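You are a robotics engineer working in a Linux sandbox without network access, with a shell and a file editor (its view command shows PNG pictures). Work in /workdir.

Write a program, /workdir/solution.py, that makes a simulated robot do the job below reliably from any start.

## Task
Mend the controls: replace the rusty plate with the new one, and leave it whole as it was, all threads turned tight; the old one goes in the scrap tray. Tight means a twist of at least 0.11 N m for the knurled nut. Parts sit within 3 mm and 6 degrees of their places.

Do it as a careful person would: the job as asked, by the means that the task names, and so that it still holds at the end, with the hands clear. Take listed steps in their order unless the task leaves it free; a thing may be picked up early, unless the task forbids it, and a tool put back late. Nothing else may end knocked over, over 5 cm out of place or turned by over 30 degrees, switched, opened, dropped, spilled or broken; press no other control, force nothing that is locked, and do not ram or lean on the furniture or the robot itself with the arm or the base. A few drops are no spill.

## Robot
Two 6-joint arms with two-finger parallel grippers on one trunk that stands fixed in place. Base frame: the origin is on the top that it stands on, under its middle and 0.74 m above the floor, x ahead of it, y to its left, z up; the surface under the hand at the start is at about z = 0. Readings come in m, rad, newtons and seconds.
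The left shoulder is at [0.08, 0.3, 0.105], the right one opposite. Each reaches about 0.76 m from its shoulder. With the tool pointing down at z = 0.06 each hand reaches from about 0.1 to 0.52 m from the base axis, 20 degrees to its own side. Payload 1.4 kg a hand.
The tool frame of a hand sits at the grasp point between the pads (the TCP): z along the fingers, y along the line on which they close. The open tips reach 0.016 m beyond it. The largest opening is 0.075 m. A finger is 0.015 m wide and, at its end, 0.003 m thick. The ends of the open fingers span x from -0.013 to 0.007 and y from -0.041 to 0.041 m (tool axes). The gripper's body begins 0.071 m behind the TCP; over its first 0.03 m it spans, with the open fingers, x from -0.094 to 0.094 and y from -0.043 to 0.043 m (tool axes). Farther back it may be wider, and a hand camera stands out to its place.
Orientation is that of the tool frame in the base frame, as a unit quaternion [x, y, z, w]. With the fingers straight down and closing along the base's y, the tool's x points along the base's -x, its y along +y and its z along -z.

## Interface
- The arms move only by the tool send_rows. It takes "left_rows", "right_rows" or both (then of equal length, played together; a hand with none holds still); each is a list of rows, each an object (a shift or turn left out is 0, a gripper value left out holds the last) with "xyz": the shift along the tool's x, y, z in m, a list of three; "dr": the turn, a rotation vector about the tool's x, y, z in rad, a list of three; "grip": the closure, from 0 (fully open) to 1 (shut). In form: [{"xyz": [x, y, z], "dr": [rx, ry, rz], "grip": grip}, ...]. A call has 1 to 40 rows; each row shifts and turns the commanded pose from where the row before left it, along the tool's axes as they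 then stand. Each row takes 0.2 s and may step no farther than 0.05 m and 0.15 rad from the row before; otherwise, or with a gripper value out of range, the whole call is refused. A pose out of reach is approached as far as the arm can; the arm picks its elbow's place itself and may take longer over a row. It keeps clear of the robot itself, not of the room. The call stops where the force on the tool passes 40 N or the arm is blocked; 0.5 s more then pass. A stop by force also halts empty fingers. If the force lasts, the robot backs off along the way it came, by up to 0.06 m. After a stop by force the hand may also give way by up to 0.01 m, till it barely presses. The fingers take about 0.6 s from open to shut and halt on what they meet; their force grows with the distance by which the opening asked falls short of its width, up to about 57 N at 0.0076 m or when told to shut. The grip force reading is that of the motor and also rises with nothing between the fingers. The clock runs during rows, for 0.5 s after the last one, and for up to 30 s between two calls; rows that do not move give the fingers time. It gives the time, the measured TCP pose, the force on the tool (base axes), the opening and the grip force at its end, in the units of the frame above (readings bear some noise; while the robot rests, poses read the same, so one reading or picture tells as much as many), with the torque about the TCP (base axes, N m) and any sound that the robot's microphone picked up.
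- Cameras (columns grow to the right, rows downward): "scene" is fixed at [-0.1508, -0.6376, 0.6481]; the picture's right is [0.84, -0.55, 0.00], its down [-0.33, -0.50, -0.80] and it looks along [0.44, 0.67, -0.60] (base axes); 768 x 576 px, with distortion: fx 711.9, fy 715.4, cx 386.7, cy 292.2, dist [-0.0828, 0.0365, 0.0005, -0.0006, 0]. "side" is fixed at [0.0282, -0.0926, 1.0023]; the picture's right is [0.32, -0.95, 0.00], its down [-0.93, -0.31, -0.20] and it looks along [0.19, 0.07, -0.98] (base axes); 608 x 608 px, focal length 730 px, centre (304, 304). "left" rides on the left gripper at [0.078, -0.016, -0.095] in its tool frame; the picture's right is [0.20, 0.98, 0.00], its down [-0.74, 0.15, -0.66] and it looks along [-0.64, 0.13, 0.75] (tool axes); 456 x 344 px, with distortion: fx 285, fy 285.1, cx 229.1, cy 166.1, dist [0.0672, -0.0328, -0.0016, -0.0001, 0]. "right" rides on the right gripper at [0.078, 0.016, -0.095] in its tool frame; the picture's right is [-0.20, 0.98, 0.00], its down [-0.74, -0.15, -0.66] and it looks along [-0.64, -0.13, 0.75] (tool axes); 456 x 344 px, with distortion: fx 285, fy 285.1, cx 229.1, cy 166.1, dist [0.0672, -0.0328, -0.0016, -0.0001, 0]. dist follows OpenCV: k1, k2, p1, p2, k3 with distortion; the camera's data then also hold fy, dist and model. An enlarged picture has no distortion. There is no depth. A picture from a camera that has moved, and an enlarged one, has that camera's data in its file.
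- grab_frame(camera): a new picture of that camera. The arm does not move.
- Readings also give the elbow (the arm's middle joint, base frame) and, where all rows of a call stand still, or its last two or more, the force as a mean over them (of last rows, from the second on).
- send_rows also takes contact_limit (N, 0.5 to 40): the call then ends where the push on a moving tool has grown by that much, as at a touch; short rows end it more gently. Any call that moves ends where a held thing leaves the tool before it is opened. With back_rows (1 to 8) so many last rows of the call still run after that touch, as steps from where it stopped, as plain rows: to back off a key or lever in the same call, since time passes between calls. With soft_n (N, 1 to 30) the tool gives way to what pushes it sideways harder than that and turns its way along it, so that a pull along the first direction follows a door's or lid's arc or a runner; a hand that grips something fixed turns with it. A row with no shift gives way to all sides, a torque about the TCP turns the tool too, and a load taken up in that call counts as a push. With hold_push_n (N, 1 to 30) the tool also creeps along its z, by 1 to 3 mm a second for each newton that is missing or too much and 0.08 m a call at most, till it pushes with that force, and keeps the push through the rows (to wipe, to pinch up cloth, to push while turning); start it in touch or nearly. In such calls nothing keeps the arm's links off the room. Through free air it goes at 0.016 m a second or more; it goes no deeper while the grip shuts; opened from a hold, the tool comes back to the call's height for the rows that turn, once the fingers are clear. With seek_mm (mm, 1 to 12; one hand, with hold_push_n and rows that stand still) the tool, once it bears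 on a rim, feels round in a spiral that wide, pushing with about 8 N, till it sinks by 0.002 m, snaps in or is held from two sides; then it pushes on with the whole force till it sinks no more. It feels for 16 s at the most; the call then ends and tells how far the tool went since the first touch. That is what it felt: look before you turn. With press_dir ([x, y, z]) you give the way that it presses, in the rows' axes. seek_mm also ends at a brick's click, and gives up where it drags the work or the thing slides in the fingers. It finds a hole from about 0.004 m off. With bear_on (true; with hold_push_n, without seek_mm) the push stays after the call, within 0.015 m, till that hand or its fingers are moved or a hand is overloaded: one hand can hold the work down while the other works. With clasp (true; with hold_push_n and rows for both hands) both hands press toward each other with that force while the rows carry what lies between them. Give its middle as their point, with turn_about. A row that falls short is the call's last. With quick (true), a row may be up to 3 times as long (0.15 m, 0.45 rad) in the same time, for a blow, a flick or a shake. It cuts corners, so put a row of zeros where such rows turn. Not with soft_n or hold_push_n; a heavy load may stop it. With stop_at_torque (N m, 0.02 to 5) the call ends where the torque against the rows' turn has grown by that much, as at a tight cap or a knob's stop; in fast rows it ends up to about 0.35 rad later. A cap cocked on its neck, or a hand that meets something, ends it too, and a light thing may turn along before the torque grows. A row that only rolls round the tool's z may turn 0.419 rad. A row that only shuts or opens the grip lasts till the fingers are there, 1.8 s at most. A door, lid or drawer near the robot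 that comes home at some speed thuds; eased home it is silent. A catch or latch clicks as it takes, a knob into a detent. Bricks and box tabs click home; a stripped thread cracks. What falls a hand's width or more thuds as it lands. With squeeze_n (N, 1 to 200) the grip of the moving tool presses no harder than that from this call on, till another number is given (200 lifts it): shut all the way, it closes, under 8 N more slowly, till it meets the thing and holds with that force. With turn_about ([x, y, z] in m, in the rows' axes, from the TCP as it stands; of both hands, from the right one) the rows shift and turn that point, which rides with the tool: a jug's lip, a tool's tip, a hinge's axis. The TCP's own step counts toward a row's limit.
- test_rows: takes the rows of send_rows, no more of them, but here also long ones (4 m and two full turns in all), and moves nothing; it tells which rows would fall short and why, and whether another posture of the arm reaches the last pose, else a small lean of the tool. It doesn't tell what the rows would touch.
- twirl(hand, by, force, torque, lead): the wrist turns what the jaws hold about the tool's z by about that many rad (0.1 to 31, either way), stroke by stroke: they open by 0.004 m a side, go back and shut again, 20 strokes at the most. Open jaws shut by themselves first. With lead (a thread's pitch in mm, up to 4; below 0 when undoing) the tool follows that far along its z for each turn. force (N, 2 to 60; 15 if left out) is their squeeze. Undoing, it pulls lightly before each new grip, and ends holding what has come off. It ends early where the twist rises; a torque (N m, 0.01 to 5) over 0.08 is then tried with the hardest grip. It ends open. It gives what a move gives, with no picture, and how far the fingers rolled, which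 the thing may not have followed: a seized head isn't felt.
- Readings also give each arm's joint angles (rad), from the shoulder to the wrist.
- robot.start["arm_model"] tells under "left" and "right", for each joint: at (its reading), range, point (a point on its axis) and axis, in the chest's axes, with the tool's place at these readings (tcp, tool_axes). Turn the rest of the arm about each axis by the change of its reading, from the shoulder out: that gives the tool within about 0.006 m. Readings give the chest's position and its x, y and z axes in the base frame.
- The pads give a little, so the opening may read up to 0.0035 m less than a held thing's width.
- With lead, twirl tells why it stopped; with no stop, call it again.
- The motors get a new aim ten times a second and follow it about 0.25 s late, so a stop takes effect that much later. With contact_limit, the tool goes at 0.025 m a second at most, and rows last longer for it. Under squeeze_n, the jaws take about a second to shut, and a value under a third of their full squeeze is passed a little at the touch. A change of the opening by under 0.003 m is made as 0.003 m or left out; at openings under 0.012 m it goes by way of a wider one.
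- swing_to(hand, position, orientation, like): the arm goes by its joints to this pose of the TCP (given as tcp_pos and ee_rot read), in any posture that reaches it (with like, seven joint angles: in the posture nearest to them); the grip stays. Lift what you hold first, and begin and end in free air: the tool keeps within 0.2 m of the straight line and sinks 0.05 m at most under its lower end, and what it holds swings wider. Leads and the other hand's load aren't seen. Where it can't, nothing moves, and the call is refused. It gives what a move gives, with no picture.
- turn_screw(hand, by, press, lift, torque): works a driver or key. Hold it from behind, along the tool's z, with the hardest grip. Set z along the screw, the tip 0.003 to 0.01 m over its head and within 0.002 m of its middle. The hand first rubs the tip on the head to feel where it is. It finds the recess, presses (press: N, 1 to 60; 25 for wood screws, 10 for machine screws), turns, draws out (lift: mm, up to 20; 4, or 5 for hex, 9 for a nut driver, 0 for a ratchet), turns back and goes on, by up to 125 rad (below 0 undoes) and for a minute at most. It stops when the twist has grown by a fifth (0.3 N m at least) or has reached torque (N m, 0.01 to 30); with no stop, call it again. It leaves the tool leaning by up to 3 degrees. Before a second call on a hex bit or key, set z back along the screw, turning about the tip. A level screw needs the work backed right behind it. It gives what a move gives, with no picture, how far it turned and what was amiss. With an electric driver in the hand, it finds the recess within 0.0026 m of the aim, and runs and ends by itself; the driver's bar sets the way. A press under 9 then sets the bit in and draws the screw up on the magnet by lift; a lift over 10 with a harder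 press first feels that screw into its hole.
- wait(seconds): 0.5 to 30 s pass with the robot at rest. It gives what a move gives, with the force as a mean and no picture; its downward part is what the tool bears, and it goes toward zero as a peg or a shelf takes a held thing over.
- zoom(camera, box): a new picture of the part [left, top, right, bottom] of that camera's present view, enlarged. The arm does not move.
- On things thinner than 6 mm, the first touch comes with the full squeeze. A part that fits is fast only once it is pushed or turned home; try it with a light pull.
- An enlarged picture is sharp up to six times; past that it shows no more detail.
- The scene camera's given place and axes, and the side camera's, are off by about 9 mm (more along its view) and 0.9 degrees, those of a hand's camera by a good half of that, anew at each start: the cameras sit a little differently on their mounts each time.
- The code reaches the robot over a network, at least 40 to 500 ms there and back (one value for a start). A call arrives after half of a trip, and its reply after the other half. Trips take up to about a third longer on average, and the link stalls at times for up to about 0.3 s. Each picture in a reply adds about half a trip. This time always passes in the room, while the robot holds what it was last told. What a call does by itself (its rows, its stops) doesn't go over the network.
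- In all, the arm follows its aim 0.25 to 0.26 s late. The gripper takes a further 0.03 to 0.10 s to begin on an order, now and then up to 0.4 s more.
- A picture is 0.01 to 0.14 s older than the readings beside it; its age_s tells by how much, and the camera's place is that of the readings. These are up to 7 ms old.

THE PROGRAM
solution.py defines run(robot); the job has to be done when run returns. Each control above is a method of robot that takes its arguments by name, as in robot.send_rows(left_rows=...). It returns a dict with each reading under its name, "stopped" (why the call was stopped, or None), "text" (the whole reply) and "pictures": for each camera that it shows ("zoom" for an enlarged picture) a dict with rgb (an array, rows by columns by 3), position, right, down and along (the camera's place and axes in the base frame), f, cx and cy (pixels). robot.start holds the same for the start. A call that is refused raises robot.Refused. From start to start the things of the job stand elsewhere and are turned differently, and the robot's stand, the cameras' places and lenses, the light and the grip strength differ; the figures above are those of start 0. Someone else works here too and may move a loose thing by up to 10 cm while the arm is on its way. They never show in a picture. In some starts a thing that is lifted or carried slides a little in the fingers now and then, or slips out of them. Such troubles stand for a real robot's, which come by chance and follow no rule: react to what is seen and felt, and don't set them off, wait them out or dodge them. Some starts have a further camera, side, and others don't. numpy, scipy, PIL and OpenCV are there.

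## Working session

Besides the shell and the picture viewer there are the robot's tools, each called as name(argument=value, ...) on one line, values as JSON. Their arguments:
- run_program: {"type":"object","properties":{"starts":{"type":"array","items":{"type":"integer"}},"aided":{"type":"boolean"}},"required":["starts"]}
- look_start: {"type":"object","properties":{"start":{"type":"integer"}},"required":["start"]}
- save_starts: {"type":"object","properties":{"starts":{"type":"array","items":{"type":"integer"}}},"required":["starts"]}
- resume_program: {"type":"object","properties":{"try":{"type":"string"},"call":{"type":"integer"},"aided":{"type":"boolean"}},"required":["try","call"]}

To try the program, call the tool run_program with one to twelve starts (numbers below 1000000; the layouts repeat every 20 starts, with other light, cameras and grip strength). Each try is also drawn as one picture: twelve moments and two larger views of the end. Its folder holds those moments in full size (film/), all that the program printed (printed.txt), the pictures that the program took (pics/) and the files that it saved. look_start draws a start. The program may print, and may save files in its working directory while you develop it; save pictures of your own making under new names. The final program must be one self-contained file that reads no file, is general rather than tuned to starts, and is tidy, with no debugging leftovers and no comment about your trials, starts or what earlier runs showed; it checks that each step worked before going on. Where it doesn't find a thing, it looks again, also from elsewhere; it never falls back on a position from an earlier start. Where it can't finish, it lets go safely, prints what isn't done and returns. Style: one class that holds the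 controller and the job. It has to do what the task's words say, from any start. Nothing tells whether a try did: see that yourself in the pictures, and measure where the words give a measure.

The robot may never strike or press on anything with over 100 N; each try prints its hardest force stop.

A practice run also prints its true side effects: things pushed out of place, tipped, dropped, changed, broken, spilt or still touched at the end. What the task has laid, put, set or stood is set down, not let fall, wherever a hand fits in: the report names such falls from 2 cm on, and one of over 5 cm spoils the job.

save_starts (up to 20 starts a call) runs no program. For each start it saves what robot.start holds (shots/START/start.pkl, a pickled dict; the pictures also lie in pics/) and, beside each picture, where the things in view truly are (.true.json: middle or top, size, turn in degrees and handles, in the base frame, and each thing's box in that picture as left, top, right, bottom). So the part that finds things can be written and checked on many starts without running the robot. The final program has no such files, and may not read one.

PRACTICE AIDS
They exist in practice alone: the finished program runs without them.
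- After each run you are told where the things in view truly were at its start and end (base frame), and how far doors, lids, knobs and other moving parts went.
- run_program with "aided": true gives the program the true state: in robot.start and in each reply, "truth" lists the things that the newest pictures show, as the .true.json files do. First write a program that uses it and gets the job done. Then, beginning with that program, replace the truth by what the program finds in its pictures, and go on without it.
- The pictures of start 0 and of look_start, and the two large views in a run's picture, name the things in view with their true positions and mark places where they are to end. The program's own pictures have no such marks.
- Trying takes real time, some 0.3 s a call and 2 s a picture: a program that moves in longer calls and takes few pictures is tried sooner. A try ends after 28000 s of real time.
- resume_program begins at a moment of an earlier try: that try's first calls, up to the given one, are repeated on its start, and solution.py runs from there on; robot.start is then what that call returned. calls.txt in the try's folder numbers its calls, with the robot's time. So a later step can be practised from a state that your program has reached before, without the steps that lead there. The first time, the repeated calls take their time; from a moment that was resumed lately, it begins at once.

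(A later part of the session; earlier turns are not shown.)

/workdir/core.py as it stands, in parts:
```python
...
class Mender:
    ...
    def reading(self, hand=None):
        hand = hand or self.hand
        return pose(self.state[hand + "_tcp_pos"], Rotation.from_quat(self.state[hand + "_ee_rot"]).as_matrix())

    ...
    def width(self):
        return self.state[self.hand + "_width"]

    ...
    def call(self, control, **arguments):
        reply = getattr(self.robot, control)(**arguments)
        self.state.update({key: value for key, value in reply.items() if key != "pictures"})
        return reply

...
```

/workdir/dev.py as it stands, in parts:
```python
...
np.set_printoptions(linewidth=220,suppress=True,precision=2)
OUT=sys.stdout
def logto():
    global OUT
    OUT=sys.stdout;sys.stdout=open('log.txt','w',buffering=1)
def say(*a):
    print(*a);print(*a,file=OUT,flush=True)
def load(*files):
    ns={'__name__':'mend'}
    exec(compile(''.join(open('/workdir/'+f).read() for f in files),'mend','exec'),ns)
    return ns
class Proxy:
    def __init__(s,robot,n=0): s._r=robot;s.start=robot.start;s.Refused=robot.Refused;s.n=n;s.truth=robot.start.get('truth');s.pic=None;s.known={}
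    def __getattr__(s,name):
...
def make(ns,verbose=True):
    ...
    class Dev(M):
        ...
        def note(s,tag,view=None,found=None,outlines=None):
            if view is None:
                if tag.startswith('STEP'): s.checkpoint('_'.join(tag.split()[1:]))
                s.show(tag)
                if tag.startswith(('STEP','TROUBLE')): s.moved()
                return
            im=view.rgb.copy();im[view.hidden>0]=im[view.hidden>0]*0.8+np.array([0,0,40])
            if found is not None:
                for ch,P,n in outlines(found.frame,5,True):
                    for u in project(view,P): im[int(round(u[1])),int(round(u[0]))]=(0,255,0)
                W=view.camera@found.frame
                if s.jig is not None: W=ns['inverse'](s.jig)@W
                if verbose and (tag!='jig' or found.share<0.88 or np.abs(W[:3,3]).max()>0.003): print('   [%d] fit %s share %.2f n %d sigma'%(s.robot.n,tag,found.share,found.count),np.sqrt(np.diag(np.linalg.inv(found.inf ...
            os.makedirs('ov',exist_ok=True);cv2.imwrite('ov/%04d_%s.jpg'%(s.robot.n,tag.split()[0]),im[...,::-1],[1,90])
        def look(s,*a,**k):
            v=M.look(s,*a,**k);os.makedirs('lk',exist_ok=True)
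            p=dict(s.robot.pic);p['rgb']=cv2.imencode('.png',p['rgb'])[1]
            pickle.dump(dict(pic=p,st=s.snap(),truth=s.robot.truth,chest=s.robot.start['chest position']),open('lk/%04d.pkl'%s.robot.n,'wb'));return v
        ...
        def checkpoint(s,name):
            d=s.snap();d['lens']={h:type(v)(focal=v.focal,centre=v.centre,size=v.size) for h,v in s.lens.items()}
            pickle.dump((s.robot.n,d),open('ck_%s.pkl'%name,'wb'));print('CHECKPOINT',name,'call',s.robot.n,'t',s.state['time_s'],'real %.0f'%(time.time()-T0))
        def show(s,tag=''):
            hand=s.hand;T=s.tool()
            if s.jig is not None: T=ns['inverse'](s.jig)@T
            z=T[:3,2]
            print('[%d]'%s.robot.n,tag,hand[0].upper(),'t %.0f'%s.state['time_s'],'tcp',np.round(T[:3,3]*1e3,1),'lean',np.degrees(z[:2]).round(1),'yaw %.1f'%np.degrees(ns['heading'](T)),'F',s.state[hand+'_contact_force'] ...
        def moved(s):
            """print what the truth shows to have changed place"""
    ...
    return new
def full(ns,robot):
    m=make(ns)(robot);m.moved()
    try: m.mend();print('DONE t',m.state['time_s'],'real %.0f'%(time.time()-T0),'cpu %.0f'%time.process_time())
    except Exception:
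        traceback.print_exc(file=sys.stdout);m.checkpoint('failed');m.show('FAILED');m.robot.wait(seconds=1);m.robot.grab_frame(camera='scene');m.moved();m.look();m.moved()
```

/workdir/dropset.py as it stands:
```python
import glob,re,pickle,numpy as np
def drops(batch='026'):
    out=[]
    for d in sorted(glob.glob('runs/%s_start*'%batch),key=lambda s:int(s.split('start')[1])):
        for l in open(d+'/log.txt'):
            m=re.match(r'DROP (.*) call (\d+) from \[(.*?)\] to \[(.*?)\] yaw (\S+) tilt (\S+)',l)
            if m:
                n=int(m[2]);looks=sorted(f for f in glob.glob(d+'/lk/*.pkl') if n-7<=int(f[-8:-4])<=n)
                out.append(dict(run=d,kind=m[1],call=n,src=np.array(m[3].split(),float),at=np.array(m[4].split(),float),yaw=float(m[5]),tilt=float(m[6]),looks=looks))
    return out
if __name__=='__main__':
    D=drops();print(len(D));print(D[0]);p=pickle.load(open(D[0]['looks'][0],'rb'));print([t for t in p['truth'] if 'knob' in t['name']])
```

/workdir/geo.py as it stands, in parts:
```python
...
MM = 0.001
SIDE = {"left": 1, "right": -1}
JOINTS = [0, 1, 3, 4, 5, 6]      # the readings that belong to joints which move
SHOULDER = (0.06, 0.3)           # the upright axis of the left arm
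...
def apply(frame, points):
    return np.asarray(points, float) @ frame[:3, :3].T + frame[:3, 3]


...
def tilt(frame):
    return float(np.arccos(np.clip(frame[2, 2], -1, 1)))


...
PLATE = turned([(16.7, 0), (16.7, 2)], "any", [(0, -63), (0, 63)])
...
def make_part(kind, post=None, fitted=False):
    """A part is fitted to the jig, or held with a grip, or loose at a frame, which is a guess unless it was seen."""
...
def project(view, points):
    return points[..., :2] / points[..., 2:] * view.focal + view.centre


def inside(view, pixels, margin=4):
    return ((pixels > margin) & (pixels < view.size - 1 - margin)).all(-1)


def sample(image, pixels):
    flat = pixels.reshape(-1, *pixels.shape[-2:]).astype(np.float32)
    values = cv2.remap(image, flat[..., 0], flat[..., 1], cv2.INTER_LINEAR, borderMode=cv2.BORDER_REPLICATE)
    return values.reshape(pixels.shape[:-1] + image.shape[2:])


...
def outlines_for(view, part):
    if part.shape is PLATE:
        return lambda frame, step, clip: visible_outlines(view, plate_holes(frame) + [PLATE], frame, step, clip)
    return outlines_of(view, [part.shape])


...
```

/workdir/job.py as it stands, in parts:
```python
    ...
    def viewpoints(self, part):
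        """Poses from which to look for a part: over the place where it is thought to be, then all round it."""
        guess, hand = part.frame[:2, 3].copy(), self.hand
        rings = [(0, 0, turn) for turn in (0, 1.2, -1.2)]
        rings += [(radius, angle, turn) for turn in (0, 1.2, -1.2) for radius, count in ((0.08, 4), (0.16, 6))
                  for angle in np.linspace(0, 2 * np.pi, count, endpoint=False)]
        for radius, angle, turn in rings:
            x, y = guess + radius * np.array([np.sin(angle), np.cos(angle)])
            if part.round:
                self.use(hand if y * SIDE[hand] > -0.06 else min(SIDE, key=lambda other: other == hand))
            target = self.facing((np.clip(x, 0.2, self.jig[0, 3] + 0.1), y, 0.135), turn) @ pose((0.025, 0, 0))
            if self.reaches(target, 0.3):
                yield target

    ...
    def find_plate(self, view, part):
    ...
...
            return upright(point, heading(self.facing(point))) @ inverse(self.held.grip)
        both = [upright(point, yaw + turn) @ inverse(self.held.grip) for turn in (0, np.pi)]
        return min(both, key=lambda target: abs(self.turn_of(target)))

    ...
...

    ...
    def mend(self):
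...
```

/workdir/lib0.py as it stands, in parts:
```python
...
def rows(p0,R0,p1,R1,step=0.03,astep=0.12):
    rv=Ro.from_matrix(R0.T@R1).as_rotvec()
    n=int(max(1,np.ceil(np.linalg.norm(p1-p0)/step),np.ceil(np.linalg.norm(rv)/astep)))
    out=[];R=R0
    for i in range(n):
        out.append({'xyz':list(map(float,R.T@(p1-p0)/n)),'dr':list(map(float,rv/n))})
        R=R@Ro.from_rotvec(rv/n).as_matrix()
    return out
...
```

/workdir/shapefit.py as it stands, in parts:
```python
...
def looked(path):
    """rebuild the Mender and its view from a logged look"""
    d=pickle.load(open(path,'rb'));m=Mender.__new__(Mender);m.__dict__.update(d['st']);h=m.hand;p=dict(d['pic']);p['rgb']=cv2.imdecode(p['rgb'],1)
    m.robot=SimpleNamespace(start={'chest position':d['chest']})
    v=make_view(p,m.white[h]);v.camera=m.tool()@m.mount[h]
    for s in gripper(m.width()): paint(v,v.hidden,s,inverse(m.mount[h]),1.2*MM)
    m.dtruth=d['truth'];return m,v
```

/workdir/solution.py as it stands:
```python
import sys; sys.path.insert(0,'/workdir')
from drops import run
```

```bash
    def over_nut(self, post, height, turn=0.0):
        """The tool at a post, with its tips a height above the plate."""
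        return self.facing(self.on_jig(post, NUT_SEAT + TIP + height), turn)

    def stroke_range(self, post):
        """The turns of the tool between which it stays upright over a post."""
        ends = []
        for sign in (-1, 1):
            turn = 0.3
            while turn < 1.85 and self.reaches(self.over_nut(post, 8 * MM, sign * (turn + 0.1))):
                turn += 0.1
            ends.append(sign * turn)
        return ends

    def roll(self, post, end, heights, pace=0.3, **options):
        """Turn the tool about a post, while its tips pass through some heights above the plate."""
        start = wrap(heading(self.tool()) - heading(self.over_nut(post, 0)))
        shares = np.linspace(0, 1, int(max(3, np.ceil(abs(end - start) / pace))) + 1)[1:]
        heights = np.interp(shares, np.linspace(0, 1, len(heights)), heights)
        targets = [self.over_nut(post, height, start + share * (end - start)) for share, height in zip(shares, heights)]
        if pace > 0.13:
            options.update(quick=True, turn_step=0.4)
        self.move(*targets, **options)

    def wind_back(self, post, turn, rise):
        """Let go of a nut that stands a rise above its seat, and place the fingers for the next stroke."""
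        height = max(0.6 * MM, rise - 0.5 * MM)
        self.roll(post, turn, [height + lift * MM for lift in (1, 3, 3, 3, 0)], opening=26 * MM)
        self.settle(self.over_nut(post, height, turn), 2 * MM, 0.6 * MM + rise / 4, 0.04)
        self.note("settled")
        return height

    def unscrew(self, nut):
        """Undo a nut stroke by stroke, trying it with a light pull once it may be free, and lift it off."""
        post = nut.post
        self.open_to(nut.opening)
        self.approach(lambda: self.over_nut(post, 3 * MM))
        low, high = self.stroke_range(post)
        lead, rise = PITCH * (high - low) / (2 * np.pi), 0.0
        for stroke in range(int(2 * THREAD / lead)):
            height = self.wind_back(post, low, rise)
            lay = inverse(self.tool()) @ raised(self.seat(nut), rise)
            self.roll(post, high, [height, height + lead], opening=0, squeeze_n=40 if stroke else 60)
            self.note("rolled")
            rise = min(rise + lead, THREAD)
            if rise < THREAD:
                continue
            before = self.tool()[2, 3]
            self.move(self.over_nut(post, height + 13 * MM, high), step=0.004)
            self.note("pulled")
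            if not self.holding(nut):
                self.open_to(nut.opening)
                if self.height_on_post(nut, rise) is None:
                    nut.fitted, nut.frame = False, self.seat(nut)
                    return
            elif self.tool()[2, 3] > before + 6 * MM:
                self.hold(nut, lay)
                self.move(self.facing(self.on_jig(post, CLEAR), high), step=0.006)
                return
            self.move(self.over_nut(post, height, high), step=0.006)
        raise Unfinished("a nut did not come off")

    def twist_felt(self):
        return self.state[self.hand + "_wrist_torque"][2]

    def screw_on(self, nut):
        """Start the held nut on its thread and run it down; tells whether it got tight."""
        post = nut.post
        low, high = self.stroke_range(post)
        lead = PITCH * (high - low) / (2 * np.pi)
        self.leave()
        nut.fitted = True
        self.roll(post, low, [self.tool()[2, 3] - TIP - NUT_SEAT - 4 * MM] * 2, pace=0.12)
        self.note("started")
        rise, free = THREAD - lead / 2, [self.twist_felt()]
        for stroke in range(int(2 * THREAD / lead)):
            height = self.wind_back(post, high, rise) - (3 * MM if stroke < 2 else 0)
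            self.roll(post, low, [height, height - lead], opening=0, squeeze_n=40)
            self.note("rolled")
            rise, self.friction[post] = max(rise - lead, 0), np.median(free)
            if self.holding(nut) and self.twist_felt() < self.friction[post] + 0.08:
                free.append(self.twist_felt())
            elif self.tighten(nut, 3):
                return True
        return False

    def tighten(self, nut, strokes):
        """Short strokes with the hardest grip; tells whether the nut held out against each, and enough at the last."""
        for _ in range(strokes):
            height, felt = self.wind_back(nut.post, 0.5, 1.5 * MM), []
            for turn in (0.17, -0.16, -0.5):
                self.roll(nut.post, turn, [height] * 2, pace=0.12, opening=None if felt else 0, squeeze_n=200)
                felt.append(self.twist_felt() - self.friction[nut.post])
            self.note(f"tightened {np.round(felt, 2)}")
            if not self.holding(nut) or np.mean(felt) < 0.06:
                return False
        return np.mean(felt) > 0.14

    # ------------------------------------------------------------ putting parts on the posts

    def carrying(self, point, yaw):
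        """The tool pose that has the held part upright with its foot on a point, and a plate along a yaw."""
        if self.held.round:
            return upright(point, heading(self.facing(point))) @ inverse(self.held.grip)
        both = [upright(point, yaw + turn) @ inverse(self.held.grip) for turn in (0, np.pi)]
        return min(both, key=lambda target: abs(self.turn_of(target)))

    def over_post(self, height, shift=(0, 0)):
        """The tool pose that has the held part on its post's axis, with its foot at a height."""
        return self.carrying(apply(self.jig, (shift[0], POSTS[self.held.post] + shift[1], height)), heading(self.jig))

    def foot_height(self):
        return (self.tool() @ self.held.grip)[2, 3]

    def thread(self, *ledges):
        """Carry the held part to its post, measure both there, and lower it past some ledges; tells whether it went."""
        self.hover(lambda: self.over_post(SHAFT_TOP + 10 * MM))
        self.measure_grip()
        self.settle(self.over_post(SHAFT_TOP + 5 * MM), 2 * MM, 2 * MM)
        self.sight()
        if all(self.lower_past(ledge) for ledge in ledges):
            return True
        self.move(self.over_post(SHAFT_TOP + 10 * MM), step=0.005)
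        return False

    def lower_past(self, ledge):
        """Lower the held part past a ledge on its post; where it catches, circle lightly till it sinks."""
        for centre in np.array([(0, 0), (0, 0), (1, 0), (-1, 0), (0, 1), (0, -1)]) * 1.5 * MM:
            self.move(self.over_post(ledge + 4 * MM, centre), step=0.005)
            self.settle(self.over_post(ledge + 2 * MM, centre), 0.7 * MM, MM, 0.015, 4)
            self.move(self.over_post(ledge - 4 * MM, centre), step=0.003)
            self.note(f"down {ledge * 1e3:.0f} {centre * 1e3} foot {self.foot_height() * 1e3:.1f}")
            if self.foot_height() > ledge - 1.2 * MM:
                circles = [self.over_post(ledge - (0.5 + 4 * share) * MM,
                                          centre + (3 + 3 * share) * MM * np.array([np.cos(angle), np.sin(angle)]))
                           for share, angle in np.linspace((0, 0), (1, 8 * np.pi), 33)]
                self.move(*circles, self.over_post(ledge - 4 * MM, centre))
                self.note(f"circled foot {self.foot_height() * 1e3:.1f}")
            if self.foot_height() < ledge - 1.2 * MM:
                return True
        return False

    def withdraw(self, part):
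        self.open_to(part.opening)
        self.move(raised(self.tool(), 0.03), step=0.01)
        self.sight()

    def height_on_post(self, part, rise=0.0):
        """How far above its seat a picture shows a part, which is expected at a rise; None if it is not there."""
        seat = self.seat(part)
        view = self.look(apply(seat, part.middle), 0.05) if part.round else self.look()
        frame = self.match(view, part, raised(seat, rise), 3 * MM, doubt=3 * MM)
        if frame is None or np.linalg.norm(frame[:2, 3] - seat[:2, 3]) > 4 * MM:
            return None
        self.note(f"height on post {(frame[:3, 3] - seat[:3, 3]) * 1e3}")
        return frame[2, 3] - seat[2, 3]

    # ------------------------------------------------------------ the steps
    # Each goes on from how things stand and tells whether its aim is reached, so that it can be repeated.

    def take_off(self, part):
        if part.fitted:
            self.use_nearer(self.on_jig(part.post, 0))
            (self.unscrew if part.kind == "nut" else self.take_from_seat)(part)
        return self.stand(part)

    def scrap(self, plate):
        self.use("right")
        if not self.tray.seen:
            self.search(self.tray)
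        if plate.fitted:
            self.take_from_seat(plate)
        elif not self.held:
            self.search(plate)
            if self.in_tray(plate):
                return True
            self.pick(plate)
        if self.held:
            self.travel(self.carrying((*self.tray.frame[:2, 3], 0.06), heading(self.tray.frame)))
            if self.spot(self.tray, 0.01):
                self.measure_grip()
                target = self.carrying((*self.tray.frame[:2, 3], TRAY_FLOOR), heading(self.tray.frame))
                self.set_down(raised(target, max(0, TRAY_FLOOR - apply(target, (0, 0, TIP))[2])), 2.5 * MM)
        return False

    def in_tray(self, plate):
        if not self.spot(self.tray, 0.015):
            self.search(self.tray)
        body = apply(inverse(self.tray.frame) @ plate.frame, PLATE.vertices)
        return (np.abs(body).max(0) < (0.05, 0.105, 0.018)).all()

    def fit_plate(self, plate):
        self.use("left")
        if not self.held:
            self.search(plate)
            if not self.pick(plate):
                return False
            self.measure_grip()
        if not self.thread(SHAFT_TOP, BUSH_TOP):
            return False
        self.move(self.over_post(PLATE_SEAT - 3 * MM), step=0.003)
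        self.note(f"plate foot {self.foot_height() * 1e3:.1f}")
        self.move(self.over_post(PLATE_SEAT + MM))
        plate.fitted = True
        self.withdraw(plate)
        self.height_on_post(plate)
        return plate.fitted

    def fit_nut(self, nut):
        if nut.fitted:
            self.unscrew(nut)
        if not (self.stand(nut) and self.pick(nut) and self.thread(SHAFT_TOP, BUSH_TOP)):
            return False
        tight = self.screw_on(nut)
        self.withdraw(nut)
        self.height_on_post(nut)
        return tight

    def retighten(self, nut):
        """Tightening a nut eases its neighbours, so each is gone over again."""
        self.use_nearer(self.on_jig(nut.post, 0))
        self.open_to(nut.opening)
        self.approach(lambda: self.over_nut(nut.post, 3 * MM))
        tight = self.tighten(nut, 2)
        self.withdraw(nut)
        return tight

    def fit_knob(self, knob):
        if not (self.stand(knob) and self.pick(knob) and self.thread(SHAFT_TOP)):
            return False
        self.move(self.over_post(KNOB_SEAT), step=0.004)
        snapped = any("snap" in self.move(self.over_post(KNOB_SEAT - beyond), step=0.003)["text"]
                      for beyond in (18 * MM, 30 * MM))
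        self.note(f"pushed {self.foot_height() * 1e3:.1f} {snapped}")
        self.move(self.over_post(KNOB_SEAT), step=0.008)
        knob.fitted = True
        self.withdraw(knob)
        self.height_on_post(knob)
        return knob.fitted

    def persist(self, step, part):
        self.note(f"STEP {step.__name__} {part.kind[:4]}{part.post}")
        for attempt in range(12):
            try:
                if step(part):
                    return
            except Slipped:
                self.note(f"TROUBLE slipped {part.kind}")
            self.note(f"AGAIN {step.__name__} {attempt}")
        raise Unfinished(f"no try with a {part.kind} worked")

    def mend(self):
        for hand in ("right", "left"):
            self.use(hand)
            self.calibrate_camera()
        self.find_jig()
        self.tray.frame, self.new.frame = self.jig @ pose((0, -0.26, 0)), self.jig @ pose((0.03, 0.245, 0))
        for step, parts in ((self.take_off, self.knobs), (self.take_off, self.nuts), (self.scrap, [self.rusty]),
                            (self.fit_plate, [self.new]), (self.fit_nut, self.nuts), (self.retighten, self.nuts),
                            (self.fit_knob, self.knobs)):
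            for part in parts[::SIDE[self.hand]]:
                self.persist(step, part)
        self.rest()
EOF
python3 -c "
import dev;ns=dev.load('geo.py','core.py','job.py');print('ok')"; grep -n "THINGS\|on_post\b" geo.py core.py job.py
```

```text
ok
job.py:388:                if self.height_on_post(nut, rise) is None:
job.py:483:    def height_on_post(self, part, rise=0.0):
job.py:541:        self.height_on_post(plate)
job.py:551:        self.height_on_post(nut)
job.py:573:        self.height_on_post(knob)
```

```bash
cd /workdir && python3 - <<'EOF'
s=open('geo.py').read()
s=s.replace('if part.shape is PLATE:','if "plate" in part.kind:')
s=s.replace('''JOINTS = [''','''OTHER = {"left": "right", "right": "left"}
JOINTS = [''')
open('geo.py','w').write(s)
s=open('job.py').read()
s=s.replace('min(SIDE, key=lambda other: other == hand)','OTHER[hand]')
s=s.replace('self.carrying((*self.tray.frame[:2, 3], 0.06)','self.carrying((*self.tray.frame[:2, 3], 0.086)')
open('job.py','w').write(s)
s=open('dev.py').read()
s=s.replace('''        def look(s,*a,**k):''','''        hazard={};armed=True
        def send(s,rows,**o):
            p=s.held and s.armed and s.hazard.get(s.held.kind,0)
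            if p and all('xyz' in r for r in rows) and s.foot_height()>0.004:
                hit=np.nonzero(RNG.random(len(rows))<p)[0]
                if len(hit):
                    k=hit[0];s.armed=False
                    s.call('send_rows',**{s.hand+'_rows':rows[:k]+[dict(rows[k],grip=1-(s.width()+0.009)/0.075)]+rows[k+1:k+2]},**o)
                    s.call('wait',seconds=0.5);s.aim[s.hand]=s.reading()
                    s.show('INJECTED '+s.held.kind)
                    return M.send(s,[{'grip':1.0}])
            return M.send(s,rows,**o)
        def persist(s,step,part):
            s.armed=True;M.persist(s,step,part)
        def search(s,part):
            n=s.robot.n;M.search(s,part);s.report('FOUND after %d calls'%(s.robot.n-n),part)
        def report(s,tag,part):
            F=ns['inverse'](s.jig)@part.frame;c=ns['apply'](F,part.middle)*1e3
            for t in s.robot.truth or[]:
                if t['name']=='control jig': s.robot.J=t
            J=s.robot.J;T=[(ns['apply'](ns['inverse'](ns['upright']((*J['centre'][:2],0),np.radians(J['yaw']+90))),t['centre'])*1e3,t.get('tilt'),t.get('yaw')) for t in s.robot.truth or[] if part.kind in t['name'] and 'centre' in t]
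            t=min(T,key=lambda t:np.linalg.norm(t[0]-c)) if T else None
            print('[%d]'%s.robot.n,tag,part.kind,c.round(),'tilt %.0f yaw %.0f'%(np.degrees(ns['tilt'](F)),np.degrees(ns['heading'](F))),'| true',t and (t[0].round().tolist(),t[1],t[2]))
        def look(s,*a,**k):''')
s=s.replace("OUT=sys.stdout\ndef logto","OUT=sys.stdout\nRNG=np.random.default_rng()\ndef logto")
s=s.replace("s.pic=None;s.known={}","s.pic=None;s.known={};s.J=next((t for t in s.truth or[] if t['name']=='control jig'),dict(centre=[0,0,0],yaw=-90))")
s=s.replace("if tag.startswith('STEP'): s.checkpoint('_'.join(tag.split()[1:]))","if tag.startswith(('STEP','TROUBLE')): s.checkpoint('_'.join(tag.split()[1:])+'_%d'%s.robot.n)")
i=s.index('def full(')
s=s[:i]+'''def full(ns,robot,hazard={}):
    logto();D=make(ns);m=D(robot);type(m).hazard=hazard;m.moved()
    try: m.mend();say('DONE t',m.state['time_s'],'real %.0f'%(time.time()-T0),'cpu %.0f'%time.process_time())
    except Exception as e:
        traceback.print_exc(file=sys.stdout);say('FAILED',m.robot.n,repr(e));m.checkpoint('failed');m.show('FAILED');m.robot.wait(seconds=1);m.robot.grab_frame(camera='scene');m.moved();m.look();m.moved()
'''
open('dev.py','w').write(s)
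open('solution.py','w').write('''import sys; sys.path.insert(0,'/workdir')
import dev
ns=dev.load('geo.py','core.py','job.py')
def run(robot): dev.full(ns,robot,{'knob':0.04,'nut':0.03,'rusty plate':0.04,'new plate':0.03})
''')
EOF
cat > t20.py <<'EOF'
# offline check of the plate finder + colour test on the old drop pictures
from shapefit import *
from dropset import drops
import time,sys
for d in drops():
    if 'plate' not in d['kind']: continue
    line=[]
    for f in d['looks'][::3]:
        m,v=looked(f);true=apply(m.jig,d['at']*1e-3)
        m.rusty,m.new=make_part('rusty plate'),make_part('new plate');t=time.time()
        reds=[]
        def note(k,view,found,o):
            px=project(view,apply(found.frame,list(product(np.arange(-12,13,4)*MM,np.arange(-68,69,4)*MM,[2*MM]))));sh=inside(view,px)&(sample(view.hidden,px[None])[0]==0)
            reds.append(round(float(np.median(sample(view.channels['red'],px[None])[0][sh])),2))
        m.note=note
        W=m.find_plate(v,m.rusty if 'rusty' in d['kind'] else m.new)
        line.append(('none' if W is None else 'e%.0f t%.0f'%(np.linalg.norm(apply(W,(0,0,MM))-true)*1e3,np.degrees(tilt(W))))+' %s %.1fs'%(reds,time.time()-t))
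    print(d['run'][14:],d['kind'],int(d['tilt']),' | '.join(line))
EOF
OMP_NUM_THREADS=1 python3 t20.py
```

```text
0 rusty plate 11 e2 t11 [0.35] 1.1s | e3 t12 [0.36] 1.1s
0 new plate 3 e3 t3 [0.04] 1.0s | e2 t4 [0.04] 1.2s
2 rusty plate 13 e4 t13 [0.34] 1.3s | e10 t6 [0.35] 1.3s
2 new plate 17 none [] 1.6s | none [] 1.6s
5 rusty plate 10 e2 t11 [0.33] 1.2s | e1 t10 [0.33] 1.3s
5 new plate 12 e2 t12 [0.04] 1.2s | e2 t13 [0.36, 0.36, 0.36, 0.36, 0.04] 1.5s
6 rusty plate 10 e5 t10 [0.35] 1.2s | none [] 1.9s
6 new plate 0 e3 t1 [0.04] 1.2s | e4 t1 [0.04] 1.2s
7 rusty plate 2 e1 t1 [0.33] 1.1s | e2 t1 [0.33] 1.4s
7 new plate 154 e2 t28 [0.03] 1.3s | none [0.36, 0.36, 0.36] 1.7s
9 rusty plate 0 e2 t3 [0.32] 1.1s | e1 t2 [0.33] 1.1s
9 new plate 0 e7 t1 [0.03] 1.2s | e5 t1 [0.03] 1.1s
11 rusty plate 180 e3 t6 [0.35] 1.2s | e3 t4 [0.35] 1.1s
11 new plate 0 e2 t1 [0.05] 1.2s | e1 t2 [0.04] 1.7s
13 rusty plate 0 none [] 1.9s | e5 t1 [0.32] 1.3s
15 rusty plate 13 e1 t14 [0.33] 1.1s | e2 t13 [0.33] 1.1s
15 new plate 0 e2 t2 [0.03] 1.2s | e307 t46 [0.03] 1.7s
16 rusty plate 1 e3 t2 [0.35] 1.0s | e4 t3 [0.36] 1.1s
16 new plate 0 e1 t1 [0.04] 1.0s | none [] 1.8s
17 rusty plate 25 e5 t24 [0.37] 1.3s | e6 t26 [0.35] 1.3s
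17 new plate 35 none [] 2.0s | none [0.37, 0.37, 0.37, 0.37] 1.8s
18 new plate 0 e4 t2 [0.03] 1.2s | e2 t2 [0.04] 1.2s
```

```bash
cd /workdir && ls && wc -l geo.py core.py job.py dev.py solution.py && cat solution.py && cat dev.py
```

```text
__pycache__
core.py
core0.py
core1.py
core_v1.py
core_v2.py
dev.py
drops.py
dropset.py
fit1.pkl
fit2.pkl
geo.py
geo0.py
geo_v1.py
geo_v2.py
he.pkl
job.py
job1.py
job_v1.py
job_v2.py
lib0.py
mont.py
pics
runs
shapefit.py
shots
solution.py
start0
summ.py
t1.py
t10.py
t11.py
t12.py
t13.py
t14.py
t15.py
t16.py
t17.py
t18.py
t19.py
t2.py
t20.py
t3.py
t4.py
t5.py
t6.py
t7.py
t8.py
t9.py
v
vis0.py
  497 geo.py
  378 core.py
  598 job.py
  104 dev.py
    4 solution.py
 1581 total
import sys; sys.path.insert(0,'/workdir')
import dev
ns=dev.load('geo.py','core.py','job.py')
def run(robot): dev.full(ns,robot,{'knob':0.04,'nut':0.03,'rusty plate':0.04,'new plate':0.03})
"""development harness: logging, overlays, checkpoints"""
import time;T0=time.time()
import pickle, os, sys, traceback, numpy as np, cv2
np.set_printoptions(linewidth=220,suppress=True,precision=2)
OUT=sys.stdout
RNG=np.random.default_rng()
def logto():
    global OUT
    OUT=sys.stdout;sys.stdout=open('log.txt','w',buffering=1)
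def say(*a):
    print(*a);print(*a,file=OUT,flush=True)
def load(*files):
    ns={'__name__':'mend'}
    exec(compile(''.join(open('/workdir/'+f).read() for f in files),'mend','exec'),ns)
    return ns
class Proxy:
    def __init__(s,robot,n=0): s._r=robot;s.start=robot.start;s.Refused=robot.Refused;s.n=n;s.truth=robot.start.get('truth');s.pic=None;s.known={};s.J=next((t for t in s.truth or[] if t['name']=='control jig'),dict(centre=[0,0,0],yaw=-90))
    def __getattr__(s,name):
        f=getattr(s._r,name)
        def g(**k):
            s.n+=1;r=f(**k)
            if 'truth' in r: s.truth=r['truth']
            if r.get('pictures'): s.pic=list(r['pictures'].values())[0]
            if r.get('stopped'): print('   [%d] STOPPED %s: %s'%(s.n,name,r['stopped']))
            extra=[l for l in r['text'].split('\n') if not l.startswith(('left_','right_','chest','time_s','left joints','right joints','taken')) and 'it has an f' not in l]
            if extra: print('   [%d] %s says:'%(s.n,name),' | '.join(extra))
            return r
        return g
def make(ns,verbose=True):
    M=ns['Mender'];project=ns['project']
    class Dev(M):
        k=0
        def note(s,tag,view=None,found=None,outlines=None):
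            if view is None:
                if tag.startswith(('STEP','TROUBLE')): s.checkpoint('_'.join(tag.split()[1:])+'_%d'%s.robot.n)
                s.show(tag)
                if tag.startswith(('STEP','TROUBLE')): s.moved()
                return
            im=view.rgb.copy();im[view.hidden>0]=im[view.hidden>0]*0.8+np.array([0,0,40])
            if found is not None:
                for ch,P,n in outlines(found.frame,5,True):
                    for u in project(view,P): im[int(round(u[1])),int(round(u[0]))]=(0,255,0)
                W=view.camera@found.frame
                if s.jig is not None: W=ns['inverse'](s.jig)@W
                if verbose and (tag!='jig' or found.share<0.88 or np.abs(W[:3,3]).max()>0.003): print('   [%d] fit %s share %.2f n %d sigma'%(s.robot.n,tag,found.share,found.count),np.sqrt(np.diag(np.linalg.inv(found.information+1e3*np.eye(6))))[:3]*1e3,'at',W[:3,3]*1e3)
            os.makedirs('ov',exist_ok=True);cv2.imwrite('ov/%04d_%s.jpg'%(s.robot.n,tag.split()[0]),im[...,::-1],[1,90])
        hazard={};armed=True
        def send(s,rows,**o):
            p=s.held and s.armed and s.hazard.get(s.held.kind,0)
            if p and all('xyz' in r for r in rows) and s.foot_height()>0.004:
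                hit=np.nonzero(RNG.random(len(rows))<p)[0]
                if len(hit):
                    k=hit[0];s.armed=False
                    s.call('send_rows',**{s.hand+'_rows':rows[:k]+[dict(rows[k],grip=1-(s.width()+0.009)/0.075)]+rows[k+1:k+2]},**o)
                    s.call('wait',seconds=0.5);s.aim[s.hand]=s.reading()
                    s.show('INJECTED '+s.held.kind)
                    return M.send(s,[{'grip':1.0}])
            return M.send(s,rows,**o)
        def persist(s,step,part):
            s.armed=True;M.persist(s,step,part)
        def search(s,part):
            n=s.robot.n;M.search(s,part);s.report('FOUND after %d calls'%(s.robot.n-n),part)
        def report(s,tag,part):
            F=ns['inverse'](s.jig)@part.frame;c=ns['apply'](F,part.middle)*1e3
            for t in s.robot.truth or[]:
                if t['name']=='control jig': s.robot.J=t
            J=s.robot.J;T=[(ns['apply'](ns['inverse'](ns['upright']((*J['centre'][:2],0),np.radians(J['yaw']+90))),t['centre'])*1e3,t.get('tilt'),t.get('yaw')) for t in s.robot.truth or[] if part.kind in t['name'] and 'centre' in t]
            t=min(T,key=lambda t:np.linalg.norm(t[0]-c)) if T else None
            print('[%d]'%s.robot.n,tag,part.kind,c.round(),'tilt %.0f yaw %.0f'%(np.degrees(ns['tilt'](F)),np.degrees(ns['heading'](F))),'| true',t and (t[0].round().tolist(),t[1],t[2]))
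        def look(s,*a,**k):
            v=M.look(s,*a,**k);os.makedirs('lk',exist_ok=True)
            p=dict(s.robot.pic);p['rgb']=cv2.imencode('.png',p['rgb'])[1]
            pickle.dump(dict(pic=p,st=s.snap(),truth=s.robot.truth,chest=s.robot.start['chest position']),open('lk/%04d.pkl'%s.robot.n,'wb'));return v
        def snap(s):
            d={k:v for k,v in s.__dict__.items() if k not in('robot','lens')};d['state']={k:v for k,v in s.state.items() if k not in('pictures','truth')};return d
        def checkpoint(s,name):
            d=s.snap();d['lens']={h:type(v)(focal=v.focal,centre=v.centre,size=v.size) for h,v in s.lens.items()}
            pickle.dump((s.robot.n,d),open('ck_%s.pkl'%name,'wb'));print('CHECKPOINT',name,'call',s.robot.n,'t',s.state['time_s'],'real %.0f'%(time.time()-T0))
        def show(s,tag=''):
            hand=s.hand;T=s.tool()
            if s.jig is not None: T=ns['inverse'](s.jig)@T
            z=T[:3,2]
            print('[%d]'%s.robot.n,tag,hand[0].upper(),'t %.0f'%s.state['time_s'],'tcp',np.round(T[:3,3]*1e3,1),'lean',np.degrees(z[:2]).round(1),'yaw %.1f'%np.degrees(ns['heading'](T)),'F',s.state[hand+'_contact_force'],'Tz',s.state[hand+'_wrist_torque'][2],'w %.1f'%(s.width()*1e3),s.state[hand+'_grip_force'])
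        def moved(s):
            """print what the truth shows to have changed place"""
            out=[]
            for t in s.robot.truth or[]:
                if 'centre' not in t: continue
                old=s.robot.known.setdefault(t['name'],[])
                if not any(np.abs(np.array(t['centre'])-o).max()<0.0025 for o in old):
                    old.append(np.array(t['centre']));out.append((t['name'],t['centre'],t.get('yaw'),t.get('tilt')))
            if out: print('   NEWLY',out)
        def truth(s,*names):
            print('   truth',[(t['name'][:7],t['centre'],t.get('yaw'),t.get('tilt')) for t in s.robot.truth or[] if 'centre' in t and any(n in t['name'] for n in names)])
    def new(robot,ck=None):
        if ck is None: return Dev(Proxy(robot))
        n,d=pickle.load(open('/workdir/runs/'+ck,'rb'));m=Dev.__new__(Dev);m.__dict__.update(d);m.robot=Proxy(robot,n)
        print('resumed',m.state['time_s'],robot.start.get('time_s'));return m
    return new
def full(ns,robot,hazard={}):
    logto();D=make(ns);m=D(robot);type(m).hazard=hazard;m.moved()
    try: m.mend();say('DONE t',m.state['time_s'],'real %.0f'%(time.time()-T0),'cpu %.0f'%time.process_time())
    except Exception as e:
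        traceback.print_exc(file=sys.stdout);say('FAILED',m.robot.n,repr(e));m.checkpoint('failed');m.show('FAILED');m.robot.wait(seconds=1);m.robot.grab_frame(camera='scene');m.moved();m.look();m.moved()
```

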